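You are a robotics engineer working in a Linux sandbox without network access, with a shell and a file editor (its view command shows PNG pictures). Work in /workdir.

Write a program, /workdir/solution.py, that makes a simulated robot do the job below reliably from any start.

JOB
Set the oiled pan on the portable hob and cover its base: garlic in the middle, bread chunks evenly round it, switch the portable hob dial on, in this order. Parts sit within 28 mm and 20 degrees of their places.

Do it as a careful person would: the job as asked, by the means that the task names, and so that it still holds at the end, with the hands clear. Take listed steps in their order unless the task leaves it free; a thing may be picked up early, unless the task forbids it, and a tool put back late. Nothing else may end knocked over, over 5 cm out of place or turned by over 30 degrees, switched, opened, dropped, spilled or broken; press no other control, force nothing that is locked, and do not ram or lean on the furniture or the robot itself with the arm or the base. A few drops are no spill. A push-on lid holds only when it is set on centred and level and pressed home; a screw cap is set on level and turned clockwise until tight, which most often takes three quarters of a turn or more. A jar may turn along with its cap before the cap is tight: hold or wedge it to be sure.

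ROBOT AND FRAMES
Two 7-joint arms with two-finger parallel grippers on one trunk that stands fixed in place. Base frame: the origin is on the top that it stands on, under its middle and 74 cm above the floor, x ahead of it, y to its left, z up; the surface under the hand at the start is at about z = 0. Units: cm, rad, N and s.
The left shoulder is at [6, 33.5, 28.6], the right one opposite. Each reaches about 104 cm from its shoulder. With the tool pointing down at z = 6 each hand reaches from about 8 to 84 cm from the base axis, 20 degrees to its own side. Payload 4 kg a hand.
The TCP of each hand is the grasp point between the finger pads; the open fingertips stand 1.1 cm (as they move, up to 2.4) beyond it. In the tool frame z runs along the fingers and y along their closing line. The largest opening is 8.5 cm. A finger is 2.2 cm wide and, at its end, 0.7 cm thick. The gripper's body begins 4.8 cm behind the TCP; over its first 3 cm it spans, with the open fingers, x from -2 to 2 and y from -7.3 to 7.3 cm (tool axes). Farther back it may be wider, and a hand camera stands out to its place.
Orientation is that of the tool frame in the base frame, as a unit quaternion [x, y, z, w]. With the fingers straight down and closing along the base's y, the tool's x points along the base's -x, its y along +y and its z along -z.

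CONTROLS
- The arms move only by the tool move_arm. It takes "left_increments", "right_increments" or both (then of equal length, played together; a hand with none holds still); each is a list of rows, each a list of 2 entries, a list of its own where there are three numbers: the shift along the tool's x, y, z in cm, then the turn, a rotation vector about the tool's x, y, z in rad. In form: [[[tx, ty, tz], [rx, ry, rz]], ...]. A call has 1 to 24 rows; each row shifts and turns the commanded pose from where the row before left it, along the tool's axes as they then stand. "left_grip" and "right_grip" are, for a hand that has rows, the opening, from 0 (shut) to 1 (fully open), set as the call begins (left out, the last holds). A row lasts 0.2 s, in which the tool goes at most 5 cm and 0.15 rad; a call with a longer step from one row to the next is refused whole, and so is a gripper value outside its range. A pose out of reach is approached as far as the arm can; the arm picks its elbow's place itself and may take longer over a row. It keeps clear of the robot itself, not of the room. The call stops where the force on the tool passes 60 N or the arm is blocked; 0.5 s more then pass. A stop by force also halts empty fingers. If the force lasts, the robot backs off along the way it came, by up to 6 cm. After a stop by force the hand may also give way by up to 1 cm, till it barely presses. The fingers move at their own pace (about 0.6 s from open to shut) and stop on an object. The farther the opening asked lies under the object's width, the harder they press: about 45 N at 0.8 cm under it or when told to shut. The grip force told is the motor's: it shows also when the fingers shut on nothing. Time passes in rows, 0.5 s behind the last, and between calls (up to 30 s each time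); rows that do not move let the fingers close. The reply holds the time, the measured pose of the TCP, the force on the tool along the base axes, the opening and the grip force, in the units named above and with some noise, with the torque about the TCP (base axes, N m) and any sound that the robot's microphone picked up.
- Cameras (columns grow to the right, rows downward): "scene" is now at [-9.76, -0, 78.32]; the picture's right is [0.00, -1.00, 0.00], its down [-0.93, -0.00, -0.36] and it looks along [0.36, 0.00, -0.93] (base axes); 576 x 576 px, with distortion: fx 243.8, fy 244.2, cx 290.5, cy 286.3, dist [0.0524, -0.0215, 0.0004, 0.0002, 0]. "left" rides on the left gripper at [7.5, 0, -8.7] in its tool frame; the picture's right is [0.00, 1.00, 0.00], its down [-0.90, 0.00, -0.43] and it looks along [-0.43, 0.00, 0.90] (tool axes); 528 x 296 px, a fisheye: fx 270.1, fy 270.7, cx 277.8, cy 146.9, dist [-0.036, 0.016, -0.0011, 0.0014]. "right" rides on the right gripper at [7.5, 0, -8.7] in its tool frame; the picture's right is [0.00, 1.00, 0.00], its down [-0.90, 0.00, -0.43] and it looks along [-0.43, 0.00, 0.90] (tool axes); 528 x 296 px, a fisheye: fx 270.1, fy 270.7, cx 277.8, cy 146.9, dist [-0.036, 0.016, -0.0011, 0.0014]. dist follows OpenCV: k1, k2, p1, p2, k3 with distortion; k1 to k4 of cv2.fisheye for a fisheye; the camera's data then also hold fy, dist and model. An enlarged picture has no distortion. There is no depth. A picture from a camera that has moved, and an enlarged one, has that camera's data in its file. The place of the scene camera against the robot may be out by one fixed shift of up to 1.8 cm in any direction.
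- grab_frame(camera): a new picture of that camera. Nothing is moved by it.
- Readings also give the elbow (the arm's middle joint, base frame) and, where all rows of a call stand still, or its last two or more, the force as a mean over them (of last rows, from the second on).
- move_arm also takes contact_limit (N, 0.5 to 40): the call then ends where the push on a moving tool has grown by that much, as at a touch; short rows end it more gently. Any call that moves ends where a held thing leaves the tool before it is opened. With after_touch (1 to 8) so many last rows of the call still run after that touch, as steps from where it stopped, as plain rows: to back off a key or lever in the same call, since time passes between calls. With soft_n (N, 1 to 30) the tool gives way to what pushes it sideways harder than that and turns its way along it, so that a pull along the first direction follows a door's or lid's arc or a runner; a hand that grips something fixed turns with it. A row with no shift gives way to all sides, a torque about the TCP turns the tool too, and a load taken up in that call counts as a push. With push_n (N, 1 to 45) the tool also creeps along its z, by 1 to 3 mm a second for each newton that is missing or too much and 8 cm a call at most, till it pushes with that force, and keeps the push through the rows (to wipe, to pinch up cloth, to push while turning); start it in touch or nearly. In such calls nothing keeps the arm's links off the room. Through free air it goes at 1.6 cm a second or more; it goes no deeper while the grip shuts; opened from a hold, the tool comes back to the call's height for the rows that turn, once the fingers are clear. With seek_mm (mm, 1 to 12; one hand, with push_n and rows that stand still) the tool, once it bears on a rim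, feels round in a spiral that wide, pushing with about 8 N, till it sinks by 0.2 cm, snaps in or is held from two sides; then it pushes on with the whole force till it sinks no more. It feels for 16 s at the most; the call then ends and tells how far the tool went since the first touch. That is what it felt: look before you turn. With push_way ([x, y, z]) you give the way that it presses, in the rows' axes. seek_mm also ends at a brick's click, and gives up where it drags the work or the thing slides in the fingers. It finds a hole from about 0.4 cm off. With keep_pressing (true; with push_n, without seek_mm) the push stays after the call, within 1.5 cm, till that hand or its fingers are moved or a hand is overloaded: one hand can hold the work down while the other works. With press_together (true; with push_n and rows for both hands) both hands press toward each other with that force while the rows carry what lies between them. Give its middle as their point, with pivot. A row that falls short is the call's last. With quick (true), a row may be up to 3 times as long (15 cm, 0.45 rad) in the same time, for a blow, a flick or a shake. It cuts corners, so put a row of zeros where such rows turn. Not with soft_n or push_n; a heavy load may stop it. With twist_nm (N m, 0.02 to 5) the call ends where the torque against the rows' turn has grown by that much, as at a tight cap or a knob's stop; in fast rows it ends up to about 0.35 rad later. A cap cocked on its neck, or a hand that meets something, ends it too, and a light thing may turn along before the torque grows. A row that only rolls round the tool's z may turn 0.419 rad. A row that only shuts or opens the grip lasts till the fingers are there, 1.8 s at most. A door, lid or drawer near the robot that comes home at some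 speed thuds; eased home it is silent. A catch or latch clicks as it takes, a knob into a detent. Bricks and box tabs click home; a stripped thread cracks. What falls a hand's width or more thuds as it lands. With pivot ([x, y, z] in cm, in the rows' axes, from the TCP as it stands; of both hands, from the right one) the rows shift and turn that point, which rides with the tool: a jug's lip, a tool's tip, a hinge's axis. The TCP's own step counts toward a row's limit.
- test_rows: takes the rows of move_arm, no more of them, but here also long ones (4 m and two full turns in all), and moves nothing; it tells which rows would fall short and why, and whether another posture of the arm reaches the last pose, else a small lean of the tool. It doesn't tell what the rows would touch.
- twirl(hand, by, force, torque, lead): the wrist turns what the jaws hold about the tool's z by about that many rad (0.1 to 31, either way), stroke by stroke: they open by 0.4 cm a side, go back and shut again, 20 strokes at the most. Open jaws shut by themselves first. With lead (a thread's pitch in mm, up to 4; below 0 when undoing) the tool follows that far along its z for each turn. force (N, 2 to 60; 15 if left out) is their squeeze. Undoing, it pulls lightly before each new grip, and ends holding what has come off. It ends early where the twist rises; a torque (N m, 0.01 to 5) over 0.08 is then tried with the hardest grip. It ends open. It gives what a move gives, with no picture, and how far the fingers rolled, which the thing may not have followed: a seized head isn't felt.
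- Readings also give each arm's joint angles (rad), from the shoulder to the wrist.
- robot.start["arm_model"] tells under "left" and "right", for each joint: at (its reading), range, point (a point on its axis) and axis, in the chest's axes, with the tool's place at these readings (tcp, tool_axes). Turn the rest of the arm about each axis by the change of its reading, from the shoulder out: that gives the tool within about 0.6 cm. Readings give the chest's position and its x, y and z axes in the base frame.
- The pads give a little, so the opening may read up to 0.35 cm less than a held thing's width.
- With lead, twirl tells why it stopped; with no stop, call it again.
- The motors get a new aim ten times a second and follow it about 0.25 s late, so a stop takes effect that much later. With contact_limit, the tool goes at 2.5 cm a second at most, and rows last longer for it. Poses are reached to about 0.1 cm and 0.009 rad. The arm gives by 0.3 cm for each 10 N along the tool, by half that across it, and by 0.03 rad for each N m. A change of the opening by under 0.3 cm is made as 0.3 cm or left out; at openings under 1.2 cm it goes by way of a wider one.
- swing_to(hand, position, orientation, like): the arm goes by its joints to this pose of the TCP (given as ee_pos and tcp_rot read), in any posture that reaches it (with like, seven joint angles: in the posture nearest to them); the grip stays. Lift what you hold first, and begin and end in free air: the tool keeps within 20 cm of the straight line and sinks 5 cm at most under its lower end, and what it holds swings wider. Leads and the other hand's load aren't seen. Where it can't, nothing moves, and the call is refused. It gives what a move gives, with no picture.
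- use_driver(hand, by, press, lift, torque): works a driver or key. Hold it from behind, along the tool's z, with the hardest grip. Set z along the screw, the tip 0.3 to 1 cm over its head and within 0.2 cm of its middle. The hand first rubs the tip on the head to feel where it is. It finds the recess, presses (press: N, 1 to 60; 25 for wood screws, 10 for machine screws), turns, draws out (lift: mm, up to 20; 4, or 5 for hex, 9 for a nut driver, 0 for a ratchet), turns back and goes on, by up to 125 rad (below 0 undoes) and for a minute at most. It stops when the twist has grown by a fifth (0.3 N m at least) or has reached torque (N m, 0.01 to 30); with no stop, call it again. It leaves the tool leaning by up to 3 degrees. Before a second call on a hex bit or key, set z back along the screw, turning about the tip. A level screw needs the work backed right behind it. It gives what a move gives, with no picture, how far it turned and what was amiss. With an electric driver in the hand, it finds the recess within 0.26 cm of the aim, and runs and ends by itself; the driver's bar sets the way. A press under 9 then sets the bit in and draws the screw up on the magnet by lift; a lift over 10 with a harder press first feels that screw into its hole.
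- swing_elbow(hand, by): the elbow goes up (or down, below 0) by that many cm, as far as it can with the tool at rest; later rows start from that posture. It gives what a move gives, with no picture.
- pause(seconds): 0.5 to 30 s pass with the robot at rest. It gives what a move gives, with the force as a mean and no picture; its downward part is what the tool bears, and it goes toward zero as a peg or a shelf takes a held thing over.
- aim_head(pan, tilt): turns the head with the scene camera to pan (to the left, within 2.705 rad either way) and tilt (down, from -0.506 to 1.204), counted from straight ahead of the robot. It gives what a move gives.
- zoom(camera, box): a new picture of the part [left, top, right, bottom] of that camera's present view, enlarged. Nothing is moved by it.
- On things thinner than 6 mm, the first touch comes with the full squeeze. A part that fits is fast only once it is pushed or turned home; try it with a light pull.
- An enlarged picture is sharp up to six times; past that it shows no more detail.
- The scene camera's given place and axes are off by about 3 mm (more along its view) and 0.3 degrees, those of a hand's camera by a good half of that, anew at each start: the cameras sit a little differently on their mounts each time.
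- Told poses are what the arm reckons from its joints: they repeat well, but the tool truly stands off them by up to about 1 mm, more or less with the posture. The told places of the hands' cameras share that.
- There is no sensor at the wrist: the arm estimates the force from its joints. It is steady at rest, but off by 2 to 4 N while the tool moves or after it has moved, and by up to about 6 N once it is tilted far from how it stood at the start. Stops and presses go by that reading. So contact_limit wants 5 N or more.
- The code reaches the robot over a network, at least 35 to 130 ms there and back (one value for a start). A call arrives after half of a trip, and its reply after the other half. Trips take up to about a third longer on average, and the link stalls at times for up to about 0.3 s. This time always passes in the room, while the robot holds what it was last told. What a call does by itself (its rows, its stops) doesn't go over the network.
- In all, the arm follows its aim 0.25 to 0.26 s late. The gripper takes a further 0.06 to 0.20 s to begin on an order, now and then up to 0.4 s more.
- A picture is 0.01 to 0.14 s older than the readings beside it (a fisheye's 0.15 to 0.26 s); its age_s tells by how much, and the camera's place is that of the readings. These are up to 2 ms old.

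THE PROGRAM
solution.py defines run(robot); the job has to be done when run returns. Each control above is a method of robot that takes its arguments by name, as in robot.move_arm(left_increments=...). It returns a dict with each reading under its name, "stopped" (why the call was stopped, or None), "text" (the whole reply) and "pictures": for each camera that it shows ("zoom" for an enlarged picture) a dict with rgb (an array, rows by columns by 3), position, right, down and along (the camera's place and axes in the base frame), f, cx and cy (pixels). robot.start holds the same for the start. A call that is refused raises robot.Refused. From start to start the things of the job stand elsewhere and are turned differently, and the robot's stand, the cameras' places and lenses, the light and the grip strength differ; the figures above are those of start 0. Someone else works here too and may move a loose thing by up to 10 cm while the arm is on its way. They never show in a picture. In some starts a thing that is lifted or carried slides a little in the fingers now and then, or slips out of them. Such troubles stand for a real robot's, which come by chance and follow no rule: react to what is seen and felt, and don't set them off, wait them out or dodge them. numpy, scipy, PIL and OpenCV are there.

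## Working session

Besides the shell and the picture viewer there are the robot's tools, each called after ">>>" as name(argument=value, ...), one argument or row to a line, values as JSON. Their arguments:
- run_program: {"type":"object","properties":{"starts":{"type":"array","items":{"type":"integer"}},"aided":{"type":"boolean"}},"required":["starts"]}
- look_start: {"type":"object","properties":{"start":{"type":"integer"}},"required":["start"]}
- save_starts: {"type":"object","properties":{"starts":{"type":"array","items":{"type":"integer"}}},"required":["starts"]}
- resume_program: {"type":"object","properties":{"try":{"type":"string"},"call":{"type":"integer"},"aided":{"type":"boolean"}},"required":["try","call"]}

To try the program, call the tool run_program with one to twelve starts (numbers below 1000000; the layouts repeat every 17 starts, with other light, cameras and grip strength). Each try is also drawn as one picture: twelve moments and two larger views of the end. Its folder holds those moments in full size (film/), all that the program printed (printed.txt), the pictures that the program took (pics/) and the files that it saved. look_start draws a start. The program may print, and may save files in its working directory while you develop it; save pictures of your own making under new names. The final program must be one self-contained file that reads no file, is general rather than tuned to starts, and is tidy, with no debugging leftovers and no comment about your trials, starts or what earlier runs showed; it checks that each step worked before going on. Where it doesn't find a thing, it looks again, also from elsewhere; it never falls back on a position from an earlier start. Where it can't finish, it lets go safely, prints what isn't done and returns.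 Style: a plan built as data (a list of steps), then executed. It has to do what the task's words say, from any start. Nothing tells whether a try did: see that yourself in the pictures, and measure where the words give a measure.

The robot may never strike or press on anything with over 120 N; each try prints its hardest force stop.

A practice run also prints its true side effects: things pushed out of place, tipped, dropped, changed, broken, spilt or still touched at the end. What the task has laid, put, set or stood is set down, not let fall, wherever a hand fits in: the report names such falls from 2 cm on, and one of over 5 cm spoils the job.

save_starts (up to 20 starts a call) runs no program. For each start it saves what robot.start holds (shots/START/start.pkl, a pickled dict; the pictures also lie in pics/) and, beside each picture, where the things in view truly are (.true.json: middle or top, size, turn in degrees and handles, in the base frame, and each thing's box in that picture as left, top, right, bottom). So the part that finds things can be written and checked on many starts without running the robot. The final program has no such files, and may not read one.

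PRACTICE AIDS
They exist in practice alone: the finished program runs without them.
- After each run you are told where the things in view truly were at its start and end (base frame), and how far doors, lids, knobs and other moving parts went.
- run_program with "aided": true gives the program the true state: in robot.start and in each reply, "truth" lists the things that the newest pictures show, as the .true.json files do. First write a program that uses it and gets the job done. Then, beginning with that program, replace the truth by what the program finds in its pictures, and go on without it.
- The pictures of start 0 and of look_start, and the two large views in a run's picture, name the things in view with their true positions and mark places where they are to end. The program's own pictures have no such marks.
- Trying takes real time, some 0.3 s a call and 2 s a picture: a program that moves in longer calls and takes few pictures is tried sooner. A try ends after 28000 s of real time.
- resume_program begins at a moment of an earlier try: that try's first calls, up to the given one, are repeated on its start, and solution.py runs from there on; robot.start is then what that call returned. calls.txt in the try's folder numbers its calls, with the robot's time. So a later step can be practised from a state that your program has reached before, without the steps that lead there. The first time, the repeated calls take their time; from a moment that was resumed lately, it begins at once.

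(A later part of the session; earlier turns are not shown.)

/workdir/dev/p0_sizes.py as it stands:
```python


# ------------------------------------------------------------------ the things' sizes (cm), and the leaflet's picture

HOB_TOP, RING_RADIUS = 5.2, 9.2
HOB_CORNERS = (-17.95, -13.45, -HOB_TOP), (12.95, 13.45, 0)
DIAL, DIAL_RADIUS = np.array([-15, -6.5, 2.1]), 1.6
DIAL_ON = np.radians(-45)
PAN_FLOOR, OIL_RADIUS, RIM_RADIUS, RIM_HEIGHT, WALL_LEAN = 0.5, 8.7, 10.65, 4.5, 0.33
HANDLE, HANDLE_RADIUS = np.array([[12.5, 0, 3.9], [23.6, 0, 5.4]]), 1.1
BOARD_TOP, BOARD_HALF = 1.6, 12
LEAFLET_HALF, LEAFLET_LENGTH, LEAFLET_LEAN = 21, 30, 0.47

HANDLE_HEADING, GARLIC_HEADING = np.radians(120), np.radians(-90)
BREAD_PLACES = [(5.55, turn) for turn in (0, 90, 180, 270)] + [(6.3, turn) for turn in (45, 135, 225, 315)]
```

```bash
cd /workdir && ls && ls dev | head -100 && wc -l dev/p*.py dev/head* && cat dev/build.sh && cmp solution.py dev/final_v3.py && echo same
```

```text
__pycache__
data
dev
dev_bak_042
dev_bak_045
dev_bak_056
dev_bak_061
pics
runs
shots
solution.py
start0
base.py
build.sh
c39.py
c40.py
c41.py
carry.py
clove.pkl
clove2.pkl
collect.py
cover.py
data2.py
dial.py
e1.py
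ed.py
ev.py
final_v1.py
final_v2.py
final_v3.py
g1.py
g2.py
g3.py
g4.py
g5.py
g7.py
gen.py
geo.py
gx.py
h1.py
head.py
k1.pkl
k1.py
k2.py
k3.py
k4.pkl
k4.py
k5.py
kin.py
lib.py
lib2.py
lib2_old.py
log.py
m1.py
m2.py
m3.py
m4.py
m5.py
m6.py
m7.py
m8.py
meas.py
mont.py
netB.pkl
p0_sizes.py
p1_geom.py
p2_arm.py
p3_shapes.py
p4_fit.py
p5_scene.py
p6_parts.py
p7_room.py
p8_job.py
pk.py
probe3.py
probe4.py
resume.py
resume.txt
resume2.py
resume_last.txt
s1.py
seq.py
sheet.py
sheet0.png
sheet1.png
sim.py
sim_new_a.txt
sim_new_b.txt
sim_old.py
sim_old.txt
solution_018.py
state1.pkl
state2.pkl
state3.pkl
t1.py
t2.py
t5.py
t5b.py
t5c.py
t6.py
t6b.py
t7.py
t8.py
t9.py
tilted.pkl
train.py
train2.py
tt.py
tumble.py
v.png
v2.png
v2.py
    15 dev/p0_sizes.py
   168 dev/p1_geom.py
   267 dev/p2_arm.py
    50 dev/p3_shapes.py
   108 dev/p4_fit.py
   107 dev/p5_scene.py
   224 dev/p6_parts.py
   413 dev/p7_room.py
   489 dev/p8_job.py
    20 dev/pk.py
    25 dev/probe3.py
    28 dev/probe4.py
    16 dev/head.py
  1930 total
cd /workdir/dev; cat head.py p0_sizes.py p3_shapes.py p1_geom.py p2_arm.py p4_fit.py p5_scene.py p6_parts.py p7_room.py p8_job.py $(for x in "$@"; do echo $x.py; done) > ../solution.py; python -m py_compile ../solution.py && wc -l ../solution.py
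same
```

```bash
cd /workdir && cat dev/p8_job.py
```

```text
# ------------------------------------------------------------------ the job

OVERVIEW, CLOSE_UP = 44, 25
PAN_LOOKOUTS = [(44, 38), (24, 38)], [(52, 22), (32, 22), (32, 48)]
HOB_LOOKOUTS = [(40, -8), (22, -8)], [(32, 12), (32, -28), (50, -8)]
FOOD_LOOKOUTS = ([(22, -12), (22, -38), (42, -38), (42, -12)],
                 [(32, -25), (50, -25), (32, -54), (14, -52), (14, -20), (14, 6), (50, 8)])
TOUCH = 6.0


def placed(frame, goal, far=1.3, turn=np.radians(12)):
    return np.less(apart(frame, goal), (far, turn)).all()


class Cook:
    """The steps of the job. Each looks first, does what is still to do, and raises Trouble if that fails."""

    def __init__(self, robot):
        self.left, self.right = Arm(robot, "left"), Arm(robot, "right")
        self.room = Room([self.left, self.right])
        self.kinds = {kind.name: kind for kind in (Clove(), Chunk())}
        self.white, self.load, self.surveyed = {}, None, False

    # ---- getting about

    def travel(self, arm, goal):
        if placed(arm.pose, goal, 0.15, 0.02):
            return
        balls, solids = hand_balls(arm.opening), self.room.solids(arm, self.load and self.load.part)
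        if clearance(solids, goal, balls) <= 0:
            raise Trouble(f"the {arm.side} hand has no room where it should go")
        if self.load:
            balls = np.vstack([balls, [*inv(self.load.grip)[:3, 3], self.load.part.kind.radius]])
        for _ in range(2):
            if not arm.at_ease:
                self.unwind(arm)
            arm.follow(arm.route(goal, solids, balls, low=bool(self.load)))
            arm.lift_elbow()
            if arm.at_ease:
                return
        raise Trouble(f"the {arm.side} arm does not keep its posture")

    def unwind(self, arm):
        """Raise a hand clear of everything, and swing its arm into the upright posture."""
        arm.slide(raised(arm.pose, max(38 - arm.pose[2, 3], 1)), slack=np.inf)
        if arm.pose[2, 3] < 24:
            raise Trouble(f"the {arm.side} hand does not rise")
        arm.swing(arm.aimed_at(np.array([36, np.sign(arm.foot[1]) * 38, 0]), OVERVIEW + 3))

    def view(self, arm, point, distance, yaw=0.0):
        """Take the camera over a point, if there is room for the hand; tells whether there was."""
        goals = np.array([arm.aimed_at(point, distance, yaw, pitch) for pitch in (0.25, 0.1, -0.05, 0.45, -0.25)])
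        usable = arm.reaches(goals[:, None]) & (clearance(self.room.solids(arm), goals, hand_balls(FULL_OPENING)) > 3.5)
        if usable.any():
            self.travel(arm, goals[usable.argmax()])
        return usable.any()

    def tour(self, arm, spots, level=0.0):
        """Take the arm's open hand over each spot in turn, leaving out those that it cannot get to."""
        if arm.opening < FULL_OPENING - 0.3:
            arm.grip(FULL_OPENING)
        for x, y in spots:
            with suppress(Trouble):
                if self.view(arm, np.array([x, y, level]), OVERVIEW):
                    yield arm

    def park(self, arm):
        self.travel(arm, arm.aimed_at(np.array([26, np.sign(arm.foot[1]) * 38, 0]), OVERVIEW))

    def get_ready(self):
        for arm in (self.left, self.right):
            self.unwind(arm)

    # ---- the hob and its dial

    def find_hob(self):
        """Find the hob. Two views of its dial from opposite sides also tell how the camera sits on its mount."""
        arm, views = self.right, []
        for spots in HOB_LOOKOUTS:
            views += [arm.look_wide() for _ in self.tour(arm, spots)]
            self.room.hob = find_hob(views) if views else None
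            if self.room.hob is not None:
                break
        else:
            raise Trouble("the hob is not to be seen")
        (first, one), (second, other) = [(self.look_at_dial(side), arm.pose) for side in (-1, 1)]
        shift = np.linalg.lstsq((other - one)[:2, :3], (first - second)[:2, 3], rcond=0.1)[0]
        if length(shift) < 0.8:
            arm.lens_shift += shift
            self.room.hob[:2, 3] += (first[:3, 3] + one[:3, :3] @ shift - self.room.dial)[:2]

    def look_at_dial(self, side):
        """The dial's frame, seen with the camera to the left (1) or the right (-1) of the arm."""
        arm, point = self.right, self.room.dial
        seen = self.view(arm, point, CLOSE_UP, np.arctan2(*(point - arm.shoulder)[1::-1]) + side * np.pi / 2)
        dial = find_dial(arm.look_closely(point, 4.2), point) if seen else None
        if dial is None:
            raise Trouble("the dial's pointer is not to be seen")
        return dial

    def switch_on(self):
        arm, room, opening = self.right, self.room, 2 * DIAL_RADIUS + 1.4
        for side in (-1, -1, 1, 1):
            dial = self.look_at_dial(side)
            turn = wrapped(yaw_of(room.hob) + DIAL_ON - yaw_of(dial))
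            if abs(turn) < 0.1:
                return
            tools = downward(dial[:3, 3] + (fingertip(2 * DIAL_RADIUS) - 1.4) * UP,
                             np.add.outer(turns(24), np.linspace(0, turn - 0.14, 10)))
            gaps = clearance(room.solids(arm), raised(tools, 2.5), hand_balls(opening + 4)).min(1)
            path = tools[np.argmax(np.where(arm.reaches(tools) & arm.reaches(raised(tools, APPROACH)), gaps, -9))]
            arm.grip(opening)
            self.travel(arm, raised(path[0], LIFT))
            arm.slide(path[0], contact_limit=2 * TOUCH)
            arm.grip(2 * DIAL_RADIUS - 0.5)
            arm.follow(line(arm.pose, path[-1], turn_step=0.06), slack=np.inf, twist_nm=0.6)
            arm.grip(opening)
            arm.slide(raised(arm.pose, LIFT))
        raise Trouble("the dial does not stay at ON")

    # ---- the pan

    def measure_pan(self, arm, near):
        """Whether views from either side of a point show the pan there; notes its pose."""
        views = [arm.look_wide() for _ in self.tour(arm, [near[:2] + (side, 0) for side in (10, -10)], near[2])]
        pan = find_pan(views, self.white[arm], near, 4) if views else None
        if pan is not None:
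            self.room.note_pan(pan)
        return pan is not None

    def find_pan(self):
        self.park(self.right)
        arm, views = self.left, []
        for spots in PAN_LOOKOUTS:
            views += [arm.look_wide() for _ in self.tour(arm, spots)]
            if not views:
                continue
            self.white.setdefault(arm, table_tone(views))
            oil, oily = find_oil(views, self.white[arm], np.array([35, 28, 0]), 34)
            near = oil[:3, 3] * [1, 1, 0]
            if HOB_TOP in self.room.levels_at(near, -4, pan=False):
                near = find_oil(views, self.white[arm], near + HOB_TOP * UP, 6)[0][:3, 3] - PAN_FLOOR * UP
            if self.measure_pan(arm, near):
                return
        raise Trouble("the pan is not to be seen")

    def pan_is_set(self):
        hob = self.room.hob
        return self.measure_pan(self.right, hob[:3, 3]) and placed(self.room.pan, hob @ spin(2, HANDLE_HEADING), 1.8)

    def set_pan(self):
        goal = self.room.hob @ spin(2, HANDLE_HEADING)
        for _ in range(3):
            self.find_pan()
            if placed(self.room.pan, goal, 1.2, 0.1):
                break
            self.carry_pan(goal)
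            if placed(self.room.pan, goal):
                break
        self.park(self.left)
        if not self.pan_is_set():
            raise Trouble("the pan is not square on the ring")

    def carry_pan(self, goal):
        arm, room = self.left, self.room
        grip, path = room.pan_move(arm, goal)
        arm.grip(3.0)
        self.travel(arm, backed(room.pan @ grip, APPROACH))
        for goal_tool in (backed(room.pan @ grip, 4), room.pan @ grip):
            arm.slide(goal_tool, contact_limit=2 * TOUCH)
            oil, oily = find_oil([arm.look()], self.white[arm], room.pan[:3, 3], 3)
            if oily < 0.25 or length((oil - room.pan)[:2, 3]) > 1.4:
                raise Trouble("the pan has been moved")
        arm.grip(0)
        if arm.opening < 0.12:
            raise Trouble("the fingers missed the pan's rim")
        try:
            arm.follow([frame @ grip for frame in path], slack=1.2)
        finally:
            self.lower_pan(grip)

    def lower_pan(self, grip):
        """Set the pan down on what is under it, and take the fingers off its rim."""
        arm = self.left
        pan = arm.pose @ inv(grip)
        drop = pan[2, 3] - max(self.room.levels_at(pan[:3, 3], OIL_RADIUS, pan=False))
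        if arm.opening > 0.12:
            arm.slide(raised(arm.pose, -drop - 0.1), 0.4, slack=np.inf, contact_limit=8)
        self.room.pan = raised(pan, -drop)
        arm.grip(3.0)
        arm.slide(backed(arm.pose, APPROACH))

    # ---- finding the garlic and the bread

    def survey(self):
        """Find the board, the leaflet and all parts, from further places if some are missing or in doubt."""
        arm, room, views, tiles = self.right, self.room, [], []
        over_pan = [room.pan[:2, 3] + (side, 0) for side in (-5, 5)] if room.pan is not None else []
        for spots, least in ((over_pan + FOOD_LOOKOUTS[0], 1.1), (FOOD_LOOKOUTS[1], 0.8)):
            for _ in self.tour(arm, spots):
                views.append(arm.look_wide())
                tiles.append(arm.look_sharp())
            if not views:
                continue
            self.white.setdefault(arm, table_tone(views))
            room.note_board(find_board(views, self.white[arm]))
            if room.leaflet is None:
                room.leaflet = find_leaflet([view for view in views if view.eye[0] > 35])
            wanted = {kind: sum(place[0] == name for place in PLACES) for name, kind in self.kinds.items()}
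            candidates = [pair for kind, count in wanted.items() for pair in self.parts_in(tiles, kind, count)]
            room.parts = most_convincing(candidates, wanted, least)
            if len(room.parts) == len(PLACES):
                break
        self.surveyed = True

    def sights(self, kind, pictures, near, most=4):
        showing = [picture for picture in pictures if picture.shows(near, 1.5 * picture.scale_at(near))]
        return [Sight(kind, picture, self.white[self.right], near, self.room.covers(near))
                for picture in sorted(showing, key=lambda picture: length(picture.eye - near))[:most]]

    def parts_in(self, tiles, kind, count):
        """What may be parts of a kind in some pictures, where they were last seen or anywhere else, with their merits."""
        room, found = self.room, []
        for frame in [part.frame for part in room.parts if part.kind is kind]:
            if sights := self.sights(kind, tiles, frame[:3, 3], 3):
                again = refit_part(sights, frame, [0.2, 0.2, 0, 0, 0, 0.12])
                if quality(sights, again) > kind.convincing:
                    found.append((frame if placed(again, frame, 0.4, 0.17) else again, quality(sights, again) + 0.1))
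        for tile in tiles if len(found) < count else ():
            pixel = (tile.eye[2] - 2) / tile.focal[0]
            for at in kind.likely_pixels(tile.rgb, self.white[self.right], pixel):
                for near in room.places_under(tile, at, kind.stand):
                    if any(length(near - frame[:3, 3]) < 1.5 for frame, _ in found) or not tile.shows(near, 1.5 / pixel):
                        continue
                    sights = self.sights(kind, tiles, near, 3)
                    frame = sights and fit_part(kind, sights, near, room.levels_at(near))
                    if sights and room.could_hold(frame[:3, 3]):
                        found.append((frame, quality(sights, frame) + 0.03 * len(sights)))
        doubts = [sum(length(frame[:3, 3] - spot) < 2 for spot in room.vacant_spots) for frame, _ in found]
        return [(Part(kind, frame), merit / kind.convincing - 0.25 * doubt) for (frame, merit), doubt in zip(found, doubts)]

    def examine(self, part):
        """Fit a part's pose to close views of it; one that leans gets more views."""
        arm, room, kind = self.right, self.room, part.kind
        near, pictures = part.frame[:3, 3], []
        room.vacant_spots.append(near)
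        for count in (2, 4):
            while len(pictures) < count:
                self.travel(arm, room.next_view(arm, part, CLOSE_UP, pictures))
                pictures.append(arm.look_closely(near, 5.2))
            sights = self.sights(kind, pictures, near)
            frame = fit_part(kind, sights, near, room.levels_at(near))
            if quality(sights, frame) > kind.convincing and tilt_of(frame) < 0.1:
                break
        others = [other for other in room.parts if other is not part]
        if quality(sights, frame) < 0.85 * kind.convincing or overlaps(Part(kind, frame), others):
            raise Trouble(f"a {kind.name} is not where it was seen")
        room.vacant_spots = [spot for spot in room.vacant_spots[:-1] if length(spot - frame[:3, 3]) > 3]
        part.frame = frame

    def glance(self, part):
        """Whether one look from where the hand is shows a part about where it is thought to be; corrects its pose."""
        near = part.frame[:3, 3]
        sights = self.sights(part.kind, [self.right.look_closely(near, 4.6)], near)
        if not sights:
            return False
        frame = refit_part(sights, part.frame, [0.2, 0.2, 0, 0, 0, 0.12])
        if quality(sights, frame) < part.kind.convincing or not placed(frame, part.frame, 0.7, 0.25):
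            return False
        part.frame = frame
        return True

    # ---- moving them

    def reach_for(self, move):
        """Bring the open fingers before a part; tells whether it still lies as it did when the move was planned."""
        arm, part, planned = self.right, move.part, move.part.frame
        arm.grip(move.width + 2 * move.gap)
        self.travel(arm, backed(planned @ move.grip, APPROACH))
        if self.glance(part):
            part.frame = between(planned, part.frame, 0.4)
        else:
            self.examine(part)
            self.travel(arm, backed(planned @ move.grip, APPROACH))
        return placed(part.frame, planned, 0.7, 0.25)

    def pick(self, move):
        arm, part = self.right, move.part
        tool = part.frame @ move.grip
        self.room.failed_grips.append(tool)
        arm.slide(backed(tool, 3.5))
        arm.slide(tool, slack=0.35, contact_limit=TOUCH)
        if move.width > SHUT and not arm.close_gently(move.width, part.kind.squeeze):
            raise Trouble(f"the fingers found no {part.kind.name}")
        if move.lifted:
            self.load = move
            arm.slide(raised(arm.pose, LIFT), 1.0)

    def holds(self):
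        """Whether the part is still between the fingers. Where the force is too faint to tell, the camera does."""
        arm, kind = self.right, self.load.part.kind
        if arm.squeeze() > FAINT_SQUEEZE:
            return True
        frame = arm.pose @ inv(self.load.grip)
        fingers = np.split(carry(arm.pose, hand_balls(arm.opening)[:2 * len(FINGER), :3]), 2)
        sight = Sight(kind, arm.look_closely(frame[:3, 3], 4.2), self.white[arm], frame[:3, 3], fingers)
        return quality([sight], frame) > 0.1

    def put(self, goal):
        """Take the part in the hand to a pose, and let go of it there."""
        arm, move = self.right, self.load
        tool = raised(goal @ move.grip, 0.1)
        self.travel(arm, raised(tool, LIFT))
        if not self.holds():
            raise Trouble(f"the {move.part.kind.name} has slipped")
        arm.slide(raised(tool, 3.0))
        arm.slide(tool, 0.4, slack=1.5, contact_limit=TOUCH)
        self.release(move)

    def shove(self, move):
        """Take a part along its surface. If it turns loose in the fingers, they still push it on."""
        arm = self.right
        for _ in range(3):
            arm.slide(move.goal @ move.grip, 0.4, slack=np.inf, contact_limit=TOUCH)
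            if "held thing" not in (arm.reply["stopped"] or ""):
                break
        self.release(move)

    def release(self, move):
        arm = self.right
        frame = arm.pose @ inv(move.grip)
        for gap in (RELEASE_GAP, 0.3, 0.5):
            arm.grip(max(move.width + 2 * gap, arm.opening + 0.35))
            if arm.squeeze() < FAINT_SQUEEZE:
                break
        move.part.frame, self.load = raised(frame, -0.1), None
        arm.follow(line(arm.pose, backed(arm.pose, 3), 1.2) + line(backed(arm.pose, 3), backed(arm.pose, APPROACH)))

    def goal_of(self, place):
        name, frame = place
        return raised(self.room.pan @ spin(2, -HANDLE_HEADING) @ frame, PAN_FLOOR + self.kinds[name].stand)

    def part_at(self, place):
        return next((part for part in self.room.parts
                     if part.kind.name == place[0] and placed(part.frame, self.goal_of(place))), None)

    def take_stock(self):
        if not self.pan_is_set():
            self.set_pan()
        self.survey()

    def part_for(self, place):
        """The part to move next for a place: one that lies in its way, or else a spare one of its kind."""
        goal, settled = self.goal_of(place), [self.part_at(other) for other in PLACES]
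        spare = [part for part in self.room.parts if part not in settled]
        choice = ([part for part in spare if length((part.frame - goal)[:2, 3]) < 4]
                  or [part for part in spare if part.kind.name == place[0]])
        if not choice:
            raise Trouble(f"no {place[0]} is to be seen")
        return self.room.choose(self.right, choice, goal, sum(map(bool, settled)) > len(PLACES) / 2)

    def move_of_neighbour(self, part, goal):
        """A move that takes away a chunk which keeps the fingers from a part, or None."""
        other = self.room.blocker(self.right, part, goal)
        if other:
            self.examine(other)
        return other and self.room.move_nearer(self.right, other, goal)

    def make_room(self, part):
        """Draw the board a little back from a part that is wedged beside it; tells whether it had a way to go."""
        arm, room = self.right, self.room
        way = room.board is not None and room.board_way(arm, part)
        if not way:
            return False
        tool, shift = way
        arm.grip(SHUT)
        self.travel(arm, raised(tool, LIFT))
        arm.slide(tool, contact_limit=TOUCH)
        arm.slide(raised(tool, -1.5), 0.4, slack=1.0, contact_limit=TOUCH)
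        arm.slide(shift @ arm.pose, 0.4, slack=np.inf, push_n=10)
        for slack in (np.inf, 0.6):  # as the board leaves the fingertips, the arm may stop as if it had lost something
            arm.slide(raised(shift @ tool, LIFT), slack=slack)
        room.failed_grips.clear()
        self.survey()
        return True

    def lay(self, place):
        """Bring a part to a place in the pan: at once if one grip suits both ends, else by way of a free spot."""
        if not self.surveyed:
            self.take_stock()
        arm, room, goal, aside = self.right, self.room, self.goal_of(place), None
        for _ in range(8):
            if self.part_at(place):
                return
            part = self.part_for(place)
            if part is not aside:
                self.examine(part)
            if self.part_at(place):
                return
            direct = part.kind.name == place[0] and room.move_to(arm, part, goal, 8.0 if part is aside else 5.0)
            move = direct or room.move_nearer(arm, part, goal) or self.move_of_neighbour(part, goal)
            if (not move or room.failures_at(part) > 1) and self.make_room(part):
                continue
            if not move:
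                raise Trouble(f"the fingers cannot get at a {part.kind.name}")
            if self.reach_for(move):
                self.pick(move)
                if move.lifted:
                    self.put(move.goal)
                else:
                    self.shove(move)
                if not direct or not self.glance(part):
                    self.examine(move.part)
                    aside = move.part
                room.forget_failed_grips()
        raise Trouble(f"the {place[0]} does not stay in its place")

    def check_base(self):
        """Look at the pan and all that is in it afresh, and put right what has shifted or has had to make room."""
        self.take_stock()
        for place in 2 * PLACES:
            self.lay(place)

    # ---- after trouble, and at the end

    def put_back(self):
        """Set what the right hand holds down where it came from or, failing that, on what is under it."""
        try:
            self.put(self.load.part.frame)
        except Trouble:
            if self.load and self.holds():
                self.right.slide(raised(self.right.pose, -self.right.pose[2, 3]), 0.5, slack=np.inf, contact_limit=TOUCH)
                self.release(self.load)

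    def let_go(self):
        """Put back what the right hand holds, and draw both hands up."""
        self.surveyed = False
        if self.load and self.holds():
            self.put_back()
        self.load = None
        for arm in (self.left, self.right):
            if arm.pose[2, 3] < 18:
                arm.grip(arm.opening + 0.5)
                arm.slide(backed(arm.pose, 5), slack=np.inf)
                arm.slide(raised(arm.pose, max(24 - arm.pose[2, 3], 1)), slack=np.inf)

    def withdraw(self):
        for arm in (self.right, self.left):
            self.park(arm)


PLACES = [("garlic clove", spin(2, GARLIC_HEADING))] + [
    ("bread chunk", spin(2, np.radians(turn)) @ pose((radius, 0, 0))) for radius, turn in BREAD_PLACES]

PLAN = [
    ("raise the hands", Cook.get_ready),
    ("find the hob", Cook.find_hob),
    ("find the garlic and the bread", Cook.survey),
    ("set the pan on the hob", Cook.set_pan),
    *[(f"lay a {place[0]} in place {number}", Cook.lay, place) for number, place in enumerate(PLACES)],
    ("check the pan's base", Cook.check_base),
    ("switch the hob on", Cook.switch_on),
    ("draw the hands back", Cook.withdraw),
]
LET_GO = "let go", Cook.let_go
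RETRIES = 16


def run(robot):
    """Work through the plan. After a step that fails, the hands let go and the step starts again with a fresh look."""
    cook = Cook(robot)

    def succeeds(title, action, *details):
        try:
            action(cook, *details)
        except Exception as trouble:
            print(f"{title}: {trouble}")
            return False
        return True

    for number, step in enumerate(PLAN):
        if not succeeds(*step) and not any(succeeds(*LET_GO) and succeeds(*step) for _ in range(RETRIES)):
            if succeeds(*LET_GO):
                succeeds(*PLAN[-1])
            print("Not done:", "; ".join(title for title, *_ in PLAN[number:]))
            return
    print("Done: the pan is on the hob with its base covered, and the hob is on.")
```

```bash
cd /workdir && cat dev/p7_room.py
```

```text
# ------------------------------------------------------------------ the room, and ways to move things in it

APPROACH, LIFT, STEEPEST_GRIP = 8.0, 5.0, 1.35
FINGER_GAPS = {0.7: 0.0, 0.35: 0.8}
RELEASE_GAP, SQUEEZED_GAP, LEAST_ROOM = 0.15, -0.15, 0.15
SURFACE_TRUST, BOARD_LEEWAY = 0.15, 4.0
TIP_SPREAD = 0.2, 0.2, 0.2, 0.1, 0.1, 0.15
PAN_BALLS = np.array([(*(radius * heading(turn))[:2], z, size) for turn in turns(24)
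                      for radius, z, size in ((OIL_RADIUS, 0.4, 0.4), (RIM_RADIUS, RIM_HEIGHT, 0.1))]
                     + [(*point, HANDLE_RADIUS) for point in np.linspace(*HANDLE, 7)])


@dataclass(eq=False)
class Part:
    kind: Kind
    frame: np.ndarray


@dataclass(eq=False)
class Move:
    """How a part is gripped (the tool's pose in its frame, the width, the fingers' gap) and where it is put."""
    part: Part
    grip: np.ndarray
    width: float
    gap: float
    goal: np.ndarray
    cost: float
    lifted: bool = True


def overlaps(part, others):
    """Whether the core of a part lies within any of some others."""
    core = carry(part.frame, np.vstack([0.6 * part.kind.corners, [0, 0, 0]]))
    return any(other.kind.solid(other.frame)(core).min() < PART_GIVE for other in others)


def most_convincing(candidates, wanted, least):
    """Of pairs (part, merit), the best parts that can all be there at once, and of each kind no more than are wanted."""
    parts = []
    for part, merit in sorted(candidates, key=lambda pair: -pair[1]):
        if (merit > least and sum(other.kind is part.kind for other in parts) < wanted[part.kind]
                and not overlaps(part, parts) and not any(overlaps(other, [part]) for other in parts)):
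            parts.append(part)
    return parts


def pan_solid(frame):
    back = inv(frame)

    def distance(points):
        local = carry(back, points)
        section = np.stack([length(local[..., :2]), local[..., 2]], -1)
        wall = off_segment(section, (OIL_RADIUS + 0.2, PAN_FLOOR), (RIM_RADIUS - 0.15, RIM_HEIGHT)) - 0.15
        base = beyond(section - (OIL_RADIUS, PAN_FLOOR - SURFACE_TRUST))
        return np.min([wall, base, off_segment(local, *HANDLE) - HANDLE_RADIUS], axis=0)
    return distance


class Room:
    """Where things stand, as far as they have been seen."""

    def __init__(self, arms):
        self.arms, self.parts = arms, []
        self.hob = self.pan = self.board = self.leaflet = None
        self.left_edge = self.board_home = None
        self.failed_grips, self.vacant_spots = [], []

    def note_pan(self, frame):
        """The room is taken to be bare no farther to the left than the pan or the left arm have been seen to reach."""
        self.pan = frame
        reach = carry(frame, PAN_BALLS[:, :3])[:, 1].max() + 4
        self.left_edge = max(self.left_edge or self.arms[0].shoulder[1] + 18, reach)

    def note_board(self, frame):
        self.board = frame
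        if self.board_home is None and frame is not None:
            self.board_home = frame[:3, 3]

    def solids(self, arm, without=None, carried=()):
        """All that this arm must keep off."""
        found = [lambda points: points[..., 2] + SURFACE_TRUST, column(np.zeros(3), 6, 10), column(np.zeros(3), 4, 90)]
        found += [column(other.foot, 6, other.shoulder[2] + 6) for other in self.arms]
        found += [other.solid() for other in self.arms if other is not arm]
        if self.hob is not None:
            found += [block(self.hob, *HOB_CORNERS), column(self.dial, DIAL_RADIUS, self.dial[2])]
        if self.board is not None:
            found.append(block(self.board, (-BOARD_HALF, -BOARD_HALF, -BOARD_TOP), (BOARD_HALF, BOARD_HALF, -SURFACE_TRUST)))
        if self.leaflet is not None:
            found.append(block(self.leaflet, (-0.2, -LEAFLET_HALF - 2.5, -3), (8, LEAFLET_HALF + 2.5, LEAFLET_LENGTH)))
        if self.pan is not None:
            found.append(lambda points: self.left_edge - points[..., 1])
            found += [pan_solid(self.pan)] if without is not self.pan else []
        return found + [part.kind.solid(part.frame) for part in self.parts if part is not without and part not in carried]

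    @property
    def dial(self):
        return carry(self.hob, DIAL[None])[0]

    def in_pan(self, point):
        return self.pan is not None and length(point[:2] - self.pan[:2, 3]) < RIM_RADIUS

    def levels_at(self, point, margin=1.0, pan=True):
        """The heights of the surfaces on which something at this point may stand."""
        if pan and self.in_pan(point):
            return [self.pan[2, 3] + PAN_FLOOR]
        offs = {level: off[0] for level, off in self.off_tops(point[None]).items()}
        return [level for level, off in offs.items() if off < margin] + ([0.0] if min(offs.values()) > -margin else [])

    def off_tops(self, points):
        """How far points lie outside the outlines of the hob and the board, under the heights of their tops."""
        tops = {HOB_TOP: (self.hob, *HOB_CORNERS), BOARD_TOP: (self.board, [-BOARD_HALF] * 2, [BOARD_HALF] * 2)}
        return {level: block(frame, (*low[:2], -99), (*high[:2], 99))(points)
                for level, (frame, low, high) in tops.items() if frame is not None}

    def could_hold(self, point):
        """Whether a part could lie here: not far above a surface, and not on the dial or in the leaflet's print."""
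        behind = (-0.5, -LEAFLET_HALF - 2, -9), (40, LEAFLET_HALF + 2, 40)
        in_print = self.leaflet is not None and block(self.leaflet, *behind)(point[None])[0] < 0
        in_robot = min(length((point - foot)[:2]) for foot in (np.zeros(3), *(arm.foot for arm in self.arms))) < 6
        return (not in_print and not in_robot and length(point - self.dial) > 2.5
                and any(0 < point[2] - level < 4.5 for level in self.levels_at(point, 2.5)))

    def places_under(self, picture, pixel, height):
        """The points at a height above some surface that a pixel may show."""
        levels = {0.0, BOARD_TOP, HOB_TOP} | ({self.pan[2, 3] + PAN_FLOOR} if self.pan is not None else set())
        points = {level: picture.ground(pixel, level + height) for level in sorted(levels)}
        return [point for level, point in points.items() if level in self.levels_at(point) and self.could_hold(point)]

    def covers(self, point):
        """The outlines of things that can hide a part at this point, or be taken for a piece of it."""
        (x0, y0, _), (x1, y1, _) = HOB_CORNERS
        neighbours = [part for part in self.parts if 2.4 < length(part.frame[:3, 3] - point) < 7.5]
        found = [carry(part.frame, part.kind.corners) for part in neighbours]
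        if point[2] < HOB_TOP:
            found.append(carry(self.hob, lattice(np.linspace(x0, x1, 9), np.linspace(y0, y1, 9)).reshape(-1, 3)))
        if self.pan is not None and not self.in_pan(point):
            found.append(carry(self.pan, RIM_RADIUS * heading(turns(24)) + RIM_HEIGHT * UP))
        return found

    def crowding(self, arm, part, feet):
        """How ill each point suits a part: for want of room, or as it lies near the trunk or the table's edge."""
        balls = np.array([(*(radius * heading(turn))[:2], height, 0) for turn in turns(12)
                          for radius, height in ((0, 1), (3, 1), (6, 2.5), (9, 2.5), (12, 2.5))])
        gaps = np.array([clearance(self.solids(arm, part), pose(feet), ball[None]) for ball in balls])
        outlying = np.min(list(self.off_tops(feet).values()), axis=0)
        return (100 * (np.clip(1 - gaps, 0, 2).T / (2 + length(balls[:, :2])) ** 2).sum(1)
                + 0.2 * abs(length(feet - arm.shoulder * [1, 1, 0]) - 36) + np.maximum(18 - feet[:, 0], 0)
                + 2 * np.maximum(outlying, 0) + 20 * np.maximum(outlying - 9, 0))

    def free_spot(self, arm, part):
        """A level place with room round it, where the arm is at ease."""
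        points = lattice(np.arange(17, 56, 1.5), np.arange(-54, 0, 1.5)).reshape(-1, 3)
        levels = [self.levels_at(point, 4.0) for point in points]
        points = np.array([point + level[0] * UP for point, level in zip(points, levels) if level in ([0.0], [BOARD_TOP])])
        return points[self.crowding(arm, part, points).argmin()]

    def next_view(self, arm, part, distance, pictures):
        """A tool pose near the present one from which a part is in plain sight, and from another side than before."""
        point, solids = part.frame[:3, 3], self.solids(arm, part)
        tools = np.array([arm.aimed_at(point, distance, yaw, pitch)
                          for yaw in turns(18) for pitch in (0.25, -0.05, -0.35, -0.65, 0.55, 0.8)])
        ways = ((tools @ arm.mount)[:, :3, 3] - point) / distance
        lines = as_balls(ways[:, None] * np.arange(2.5, 20, 1.0)[:, None])
        costs = (2 * np.maximum(2.0 - clearance(solids, pose(point), lines), 0) + np.arccos(np.minimum(ways[:, 2], 1))
                 + 0.15 * np.abs(arm.angles(tools) - arm.angles(arm.pose)).sum(1))
        for picture in pictures:
            costs += 6 * np.maximum(0.55 - length(ways - (picture.eye - point) / distance), 0)
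        usable = arm.reaches(tools[:, None]) & (clearance(solids, tools, hand_balls(arm.opening)) > 2)
        if not usable.any():
            raise Trouble(f"the camera cannot get near a {part.kind.name}")
        return tools[usable][costs[usable].argmin()]

    def access(self, arm, part, tools, widths, gap, least=LEAST_ROOM):
        """How cramped the hand is at each tool pose and on its ways to and from it; infinite where it cannot be."""
        solids, wide, squeezed = self.solids(arm, part), hand_balls(widths, gap), hand_balls(widths, SQUEEZED_GAP)
        ways = np.stack([backed(tools, back) for back in (APPROACH, 4, 1.4, 0.5, 0)]
                        + [raised(tools, up) for up in (2, LIFT)], 1)
        room = np.where(arm.reaches(ways), 1.0, -1.0)
        for way, balls in [*product((4, 2, 3, 5, 1, 6, 0), [wide]), (4, squeezed), (5, squeezed)]:
            able = room > least
            room[able] = np.minimum(room[able], clearance(solids, ways[able, way], balls[able]))
        return np.where(room > least, 6 * np.maximum(0.65 - room, 0) ** 2 + np.maximum(0.65 - room, 0), np.inf)

    def grip_costs(self, frame, grips):
        """The drawbacks of each grip on a part at a pose: its own, its slant, and how often one like it has failed."""
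        picks = frame @ grips.poses
        failures = sum((length((picks - failed)[:, :3, 3]) < 2) & (abs(picks[:, :3, 1] @ failed[:3, 1]) > 0.93)
                       for failed in self.failed_grips)
        return grips.costs + slant_cost(picks) + (5.0 ** failures - 1) / 2

    def failures_at(self, part):
        return sum(apart(tool, part.frame)[0] < 4 for tool in self.failed_grips)

    def forget_failed_grips(self):
        """The latest grip has worked, so those that failed near it no longer count."""
        self.failed_grips = [tool for tool in self.failed_grips if apart(tool, self.failed_grips[-1])[0] > 4]

    def best_move(self, arm, part, grips, rests, spots, limit):
        """The least awkward move under a cost limit, or None. Each grip puts the part at its rest on one of the spots."""
        picks, puts = part.frame @ grips.poses, rests @ grips.poses
        costs = self.grip_costs(part.frame, grips) + slant_cost(puts) + lean_cost(rests)
        order, best = np.argsort(costs)[:np.sum(costs < limit)], None
        for batch, (gap, dearer) in product(np.array_split(order, len(order) // 300 + 1), FINGER_GAPS.items()):
            batch = batch[costs[batch] + dearer < limit]
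            picked = costs[batch] + dearer + self.access(arm, part, picks[batch], grips.widths[batch], gap)
            for spot in spots:
                batch, picked = batch[picked < limit], picked[picked < limit] + 0.1
                total = picked + self.access(arm, part, spot @ puts[batch], grips.widths[batch], RELEASE_GAP)
                if len(total) and total.min() < limit:
                    i, limit = batch[total.argmin()], total.min()
                    best = Move(part, grips.poses[i], grips.widths[i], gap, spot @ rests[i], limit)
        return best

    def move_to(self, arm, part, goal, limit):
        """A move that sets the part level on its goal, or just beside it where the neighbours crowd that."""
        spots = goal @ pose([(0, 0, 0), (0, 0.25, 0), (0, -0.25, 0), (-0.5, 0, 0), (0, 0.6, 0), (0, -0.6, 0)])
        corners, grips = as_balls(part.kind.corners), part.kind.firm
        free = clearance(self.solids(arm, part), raised(spots, 0.4), corners) > PART_GIVE
        return self.best_move(arm, part, grips, np.tile(np.eye(4), (len(grips.poses), 1, 1)), spots[free], limit)

    def awkwardness(self, arm, part, frame):
        """The drawback of the best plain grip from above that a part would allow at a pose."""
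        grips = part.kind.firm
        costs = self.grip_costs(frame, grips)
        plain = np.argsort(costs)[:300]
        cramped = self.access(arm, part, frame @ grips.poses[plain], grips.widths[plain], max(FINGER_GAPS))
        return min((costs[plain] + cramped).min(), 8)

    def choose(self, arm, parts, goal, crowded):
        """The part to take to a goal next. Those that a plain upright grip suits are saved for the crowded places."""
        def hindrance(part):
            grips = part.kind.firm
            plain = (tilt_of(grips.poses) > np.pi - 0.1) & (abs(grips.poses[:, 1, 1]) > 0.99)
            cramped = self.access(arm, part, part.frame @ grips.poses[plain], grips.widths[plain], max(FINGER_GAPS))
            return min(cramped.min(), 9) + 9 * tilt_of(part.frame)

        parts = sorted(parts, key=hindrance)
        for part in parts if crowded else parts[::-1]:
            if len(parts) == 1 or self.move_to(arm, part, goal, 3.5):
                return part
        return next((part for part in parts if self.move_aside(arm, part, goal, part.kind.firm)), parts[0])

    def spots_before(self, arm, part, goal):
        """Frames on a free spot, first those from which the wrist need hardly turn to take the part on to its goal."""
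        spot = self.free_spot(arm, part)
        swings = [np.arctan2(*(point - arm.shoulder)[1::-1]) for point in (spot, goal[:3, 3])]
        return upright(spot, yaw_of(goal) + swings[0] - swings[1] + np.radians([0, 45, -45, 90, -90, 135, -135, 180]))

    def move_aside(self, arm, part, goal, grips, limit=35.0):
        """A move to a free spot that leaves the part as near upright as one of the grips can."""
        return self.best_move(arm, part, grips, most_upright(part.kind, grips), self.spots_before(arm, part, goal), limit)

    def ways_out(self, arm, part, share):
        """Straight ways along its surface on which that share of a part gets to more room, with their drawbacks."""
        whole, core = (as_balls(carry(raised(part.frame, 0.3), size * part.kind.corners)) for size in (1, share))
        lowest = carry(part.frame, part.kind.corners)[:, 2].min()
        level = min(self.levels_at(part.frame[:3, 3], 2), key=lambda level: abs(level - lowest))
        foot, solids, found = part.frame[:3, 3] * [1, 1, 0] + level * UP, self.solids(arm, part), []
        here = 0.3 * self.crowding(arm, part, foot[None])[0] + self.awkwardness(arm, part, part.frame)
        for yaw in [*(yaw_of(self.hob) + turns(16)), *(yaw_of(self.board) + turns(4) if self.board is not None else [])]:
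            shifts = np.outer(np.arange(29), heading(yaw))
            rubs, gaps = (np.minimum.accumulate(clearance(solids, pose(shifts), balls)) for balls in (whole, core))
            costs = 0.3 * self.crowding(arm, part, foot + shifts) + 0.1 * length(shifts) - 5 * np.minimum(rubs, 0)
            ends = [end for end in np.argsort(costs) if end > 3 and gaps[end] > min(gaps[0], 0) - 0.05
                    and self.levels_at(foot + shifts[end], 2) == [level]]
            found += [(pose(shifts[:end + 1]), costs[end] + self.awkwardness(arm, part, pose(shifts[end]) @ part.frame))
                      for end in ends[:1]]
        return sorted(((way, cost) for way, cost in found if cost < here - 1), key=lambda pair: pair[1])

    def passes(self, arm, part, tools, width, least):
        """Whether the hand has room all along a way, and to leave it at its end."""
        return (arm.reaches(tools) and clearance(self.solids(arm, part), tools, hand_balls(width)).min() > least
                and self.access(arm, part, tools[-1:], [width], RELEASE_GAP, least)[0] < np.inf)

    def pinches(self, arm, part):
        """Grips from above on a part as it lies, found by trial: where it is hemmed in, a corner may have to do."""
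        solids, tips = self.solids(arm, part), tips_from_above(part.frame[:3, 3], 24000, (-1, 0, -0.5), (1, 0, 1.3))

        def merits(tips):
            grips = part.kind.pinches(part.frame, tips)
            balls = np.hstack([hand_balls(np.maximum(grips.widths, 0), gap) for gap in (min(FINGER_GAPS), SQUEEZED_GAP)])
            gaps = clearance(solids, part.frame @ grips.poses, balls)
            return -self.grip_costs(part.frame, grips) - tightness(gaps) - 9 * np.maximum(grips.costs - 3, 0)

        roomy, _ = polished(merits, tips[np.argsort(-merits(tips))[:30]], TIP_SPREAD)
        grips = part.kind.pinches(part.frame, np.vstack([tips, roomy]))
        return grips.where(grips.costs < 3.5)

    def drag(self, arm, part, grips):
        """A move that draws a hemmed-in part along its surface into the open."""
        picks, holds = part.frame @ grips.poses, []
        for gap, dearer in FINGER_GAPS.items():
            costs = self.grip_costs(part.frame, grips) + dearer + self.access(arm, part, picks, grips.widths, gap)
            holds += [(i, gap, costs[i]) for i in np.argsort(costs)[:40] if costs[i] < np.inf]
        pairs = product(holds, self.ways_out(arm, part, 1.0) if holds else [])
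        for (i, gap, cost), (way, _) in sorted(pairs, key=lambda pair: pair[0][2] + pair[1][1]):
            if self.passes(arm, part, way @ picks[i], grips.widths[i], LEAST_ROOM):
                return Move(part, grips.poses[i], grips.widths[i], gap, way[-1] @ part.frame, cost, lifted=False)
        return None

    def push(self, arm, part):
        """A move that pushes a part into the open with shut fingers. It can turn, so only its core must pass."""
        solids, seeds = self.solids(arm, part), tips_from_above(part.frame[:3, 3], 3000, (-1.3, -1.3, -1), (1.3, 1.3, 1.3))
        for way, _ in self.ways_out(arm, part, 0.5):
            def merits(tips):
                pushes = part.kind.pushes(part.frame, tips, way[1, :3, 3])
                tools = pose(np.linspace(0, way[-1, :3, 3], 4))[:, None] @ part.frame @ pushes.poses
                gaps = clearance(solids, tools, hand_balls(SHUT)).min(0)
                return -self.grip_costs(part.frame, pushes) - tightness(gaps)

            tips, scores = polished(merits, seeds[np.argsort(-merits(seeds))[:10]], TIP_SPREAD)
            pushes = part.kind.pushes(part.frame, tips[np.argsort(-scores)], way[1, :3, 3])
            for grip, cost in zip(pushes.poses, pushes.costs):
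                tools = way @ part.frame @ grip
                if (cost < 8 and self.access(arm, part, tools[:1], [SHUT], 0, 0)[0] < np.inf
                        and self.passes(arm, part, tools, SHUT, 0)):
                    return Move(part, grip, SHUT, 0, way[-1] @ part.frame, cost, lifted=False)
        return None

    def move_nearer(self, arm, part, goal):
        """A move after which a part is easier to take to its goal: by a firm grip if one has room and can right it."""
        firm = self.move_aside(arm, part, goal, part.kind.firm)
        if firm and tilt_of(firm.goal) < 0.6 and firm.cost < 12:
            return firm
        pinches = self.pinches(arm, part)
        across = pinches.where(pinches.widths < part.kind.widest + 0.2)
        if firm:
            return self.move_aside(arm, part, goal, across, firm.cost - 2) or firm
        would_topple = 0.15 < tilt_of(part.frame) < 1.1
        return (would_topple and self.move_aside(arm, part, goal, across, 7.5) or self.drag(arm, part, across)
                or self.move_aside(arm, part, goal, across) or self.push(arm, part) or self.drag(arm, part, pinches))

    def blocker(self, arm, part, goal):
        """A chunk without which a part could be moved, found by thinking the nearest ones away in turn; or None."""
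        chunks, room = [other for other in self.parts if other is not part and other.kind.name == Chunk.name], copy(self)
        for chunk in sorted(chunks, key=lambda chunk: apart(chunk.frame, part.frame)[0])[:4]:
            room.parts = [other for other in room.parts if other is not chunk]
            if room.move_nearer(arm, part, goal):
                return chunk
        return None

    def board_way(self, arm, part):
        """Where shut fingers can stand over the board, and a shift within its leeway that frees a part beside it."""
        bare, centre, edge = copy(self), part.frame[:3, 3], np.linspace(-BOARD_HALF, BOARD_HALF, 17)
        bare.board, bare.parts, top = None, [], lattice(edge, edge).reshape(-1, 3)
        shifts = np.vstack([(0, 0, 0), self.board_home + BOARD_LEEWAY * heading(turns(16)) - self.board[:3, 3]])
        gaps = np.array([solid(carry(pose(shifts) @ self.board, top)).min(1) for solid in bare.solids(arm)])
        no_nearer = (gaps > np.minimum(gaps[:, :1], 4) - 0.5).all(0)
        offs = np.where(no_nearer, self.off_tops(centre - shifts)[BOARD_TOP], -np.inf)
        if not -0.5 < offs[0] < min(3.5, offs.max() - 1.5):
            return None
        spots = carry(self.board, 0.5 * top) + (fingertip(SHUT) + 1) * UP
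        tools, shift = downward(spots[:, None], turns(4)).reshape(-1, 4, 4), pose(shifts[offs.argmax()])
        costs = self.access(arm, part, tools, np.full(len(tools), SHUT), 1.0) + 0.3 * length((tools - self.board)[:, :2, 3])
        costs[~arm.reaches(shift @ tools[:, None])] = np.inf
        return (tools[costs.argmin()], shift) if costs.min() < np.inf else None

    def pan_move(self, arm, goal):
        """A grip on the pan's rim, and a path that takes the pan to its goal, turning it as far as one grip can."""
        solids, hand = self.solids(arm, self.pan), hand_balls(0.4, 1.3)
        around = self.solids(arm, self.pan, [part for part in self.parts if self.in_pan(part.frame[:3, 3])])
        height, turn = max(goal[2, 3], self.pan[2, 3]) + 2.6, wrapped(yaw_of(goal) - yaw_of(self.pan))
        lifted = raised(self.pan, height - self.pan[2, 3])
        ways = [turn, turn - np.sign(turn) * 2 * np.pi, 0.7 * turn, 0.4 * turn, 0, -0.4 * turn]
        sides = sorted(turns(24)[2:-1], key=lambda side: abs(abs(wrapped(side)) - 0.7))
        for way, side, flip, lateness in product(ways, sides, (0, np.pi), (1, 2.5, 0.4)):
            grip = (spin(2, side) @ pose((RIM_RADIUS - 0.1, 0, RIM_HEIGHT)) @ spin(1, WALL_LEAN)
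                    @ downward((0, 0, -0.8), np.pi / 2 + flip))
            shares = eased(int(max(apart(self.pan, goal)[0] / 1.6, abs(way) / 0.06)) + 4)
            places = lifted[:3, 3] + np.outer(shares, goal[:3, 3] - lifted[:3, 3]) * [1, 1, 0]
            turned = np.interp(shares, [0, lateness / (1 + lateness), 1], [0, 1 / (1 + lateness), 1])
            level = upright(places, yaw_of(self.pan) + way * turned)
            end = raised(level[-1], goal[2, 3] - height)
            tools = np.array([backed(self.pan @ grip, APPROACH), self.pan @ grip, lifted @ grip, *(level @ grip),
                              end @ grip, backed(end @ grip, APPROACH)])
            if (arm.reaches(tools) and clearance(solids, tools[:2], hand).min() > 0.4
                    and clearance(around, tools, hand).min() > 0.4
                    and clearance(around, np.array([*level, raised(end, 0.5)]), PAN_BALLS).min() > 0.4):
                return grip, line(self.pan, lifted, 1.2) + list(level)
        raise Trouble("no grip on the pan's rim can take it to the hob")


def tightness(gaps):
    return 8 * np.maximum(0.5 - gaps, 0) + 30 * np.maximum(0.2 - gaps, 0)


def slant_cost(tools):
    slants = np.pi - tilt_of(tools)
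    return np.where(slants < STEEPEST_GRIP, 1.2 * slants ** 2, np.inf)


def lean_cost(rests):
    """The drawback of letting go of a part that leans: from far enough over it may not right itself."""
    return np.interp(tilt_of(rests), [0, 0.3, 0.7, np.pi], [0, 0.9, 4, 21])


def most_upright(kind, grips):
    """For each grip, the part's pose on the plane z = 0 that leans least while the hand stays off that plane."""
    axes = np.cross(grips.poses[:, :3, 2], -UP) + [1e-6, 0, 0]
    axes /= length(axes)[:, None]
    rests, left = np.tile(spin(0, np.pi), (len(axes), 1, 1)), np.arange(len(axes))
    for lean in np.radians(np.arange(0, 170, 8)):
        frames = pose(np.zeros((len(left), 3)), Rotation.from_rotvec(lean * axes[left]).as_matrix())
        frames = raised(frames, -(frames[:, 2, :3] @ kind.corners.T).min(1))
        tools, balls = frames @ grips.poses[left], hand_balls(grips.widths[left], RELEASE_GAP)
        heights = (balls[..., :3] @ tools[:, 2, :3, None])[..., 0] + tools[:, 2, 3:] - 1.25 * balls[..., 3]
        fits = heights.min(1) > 0.1
        rests[left[fits]], left = frames[fits], left[~fits]
        if not len(left):
            break
    return rests
```

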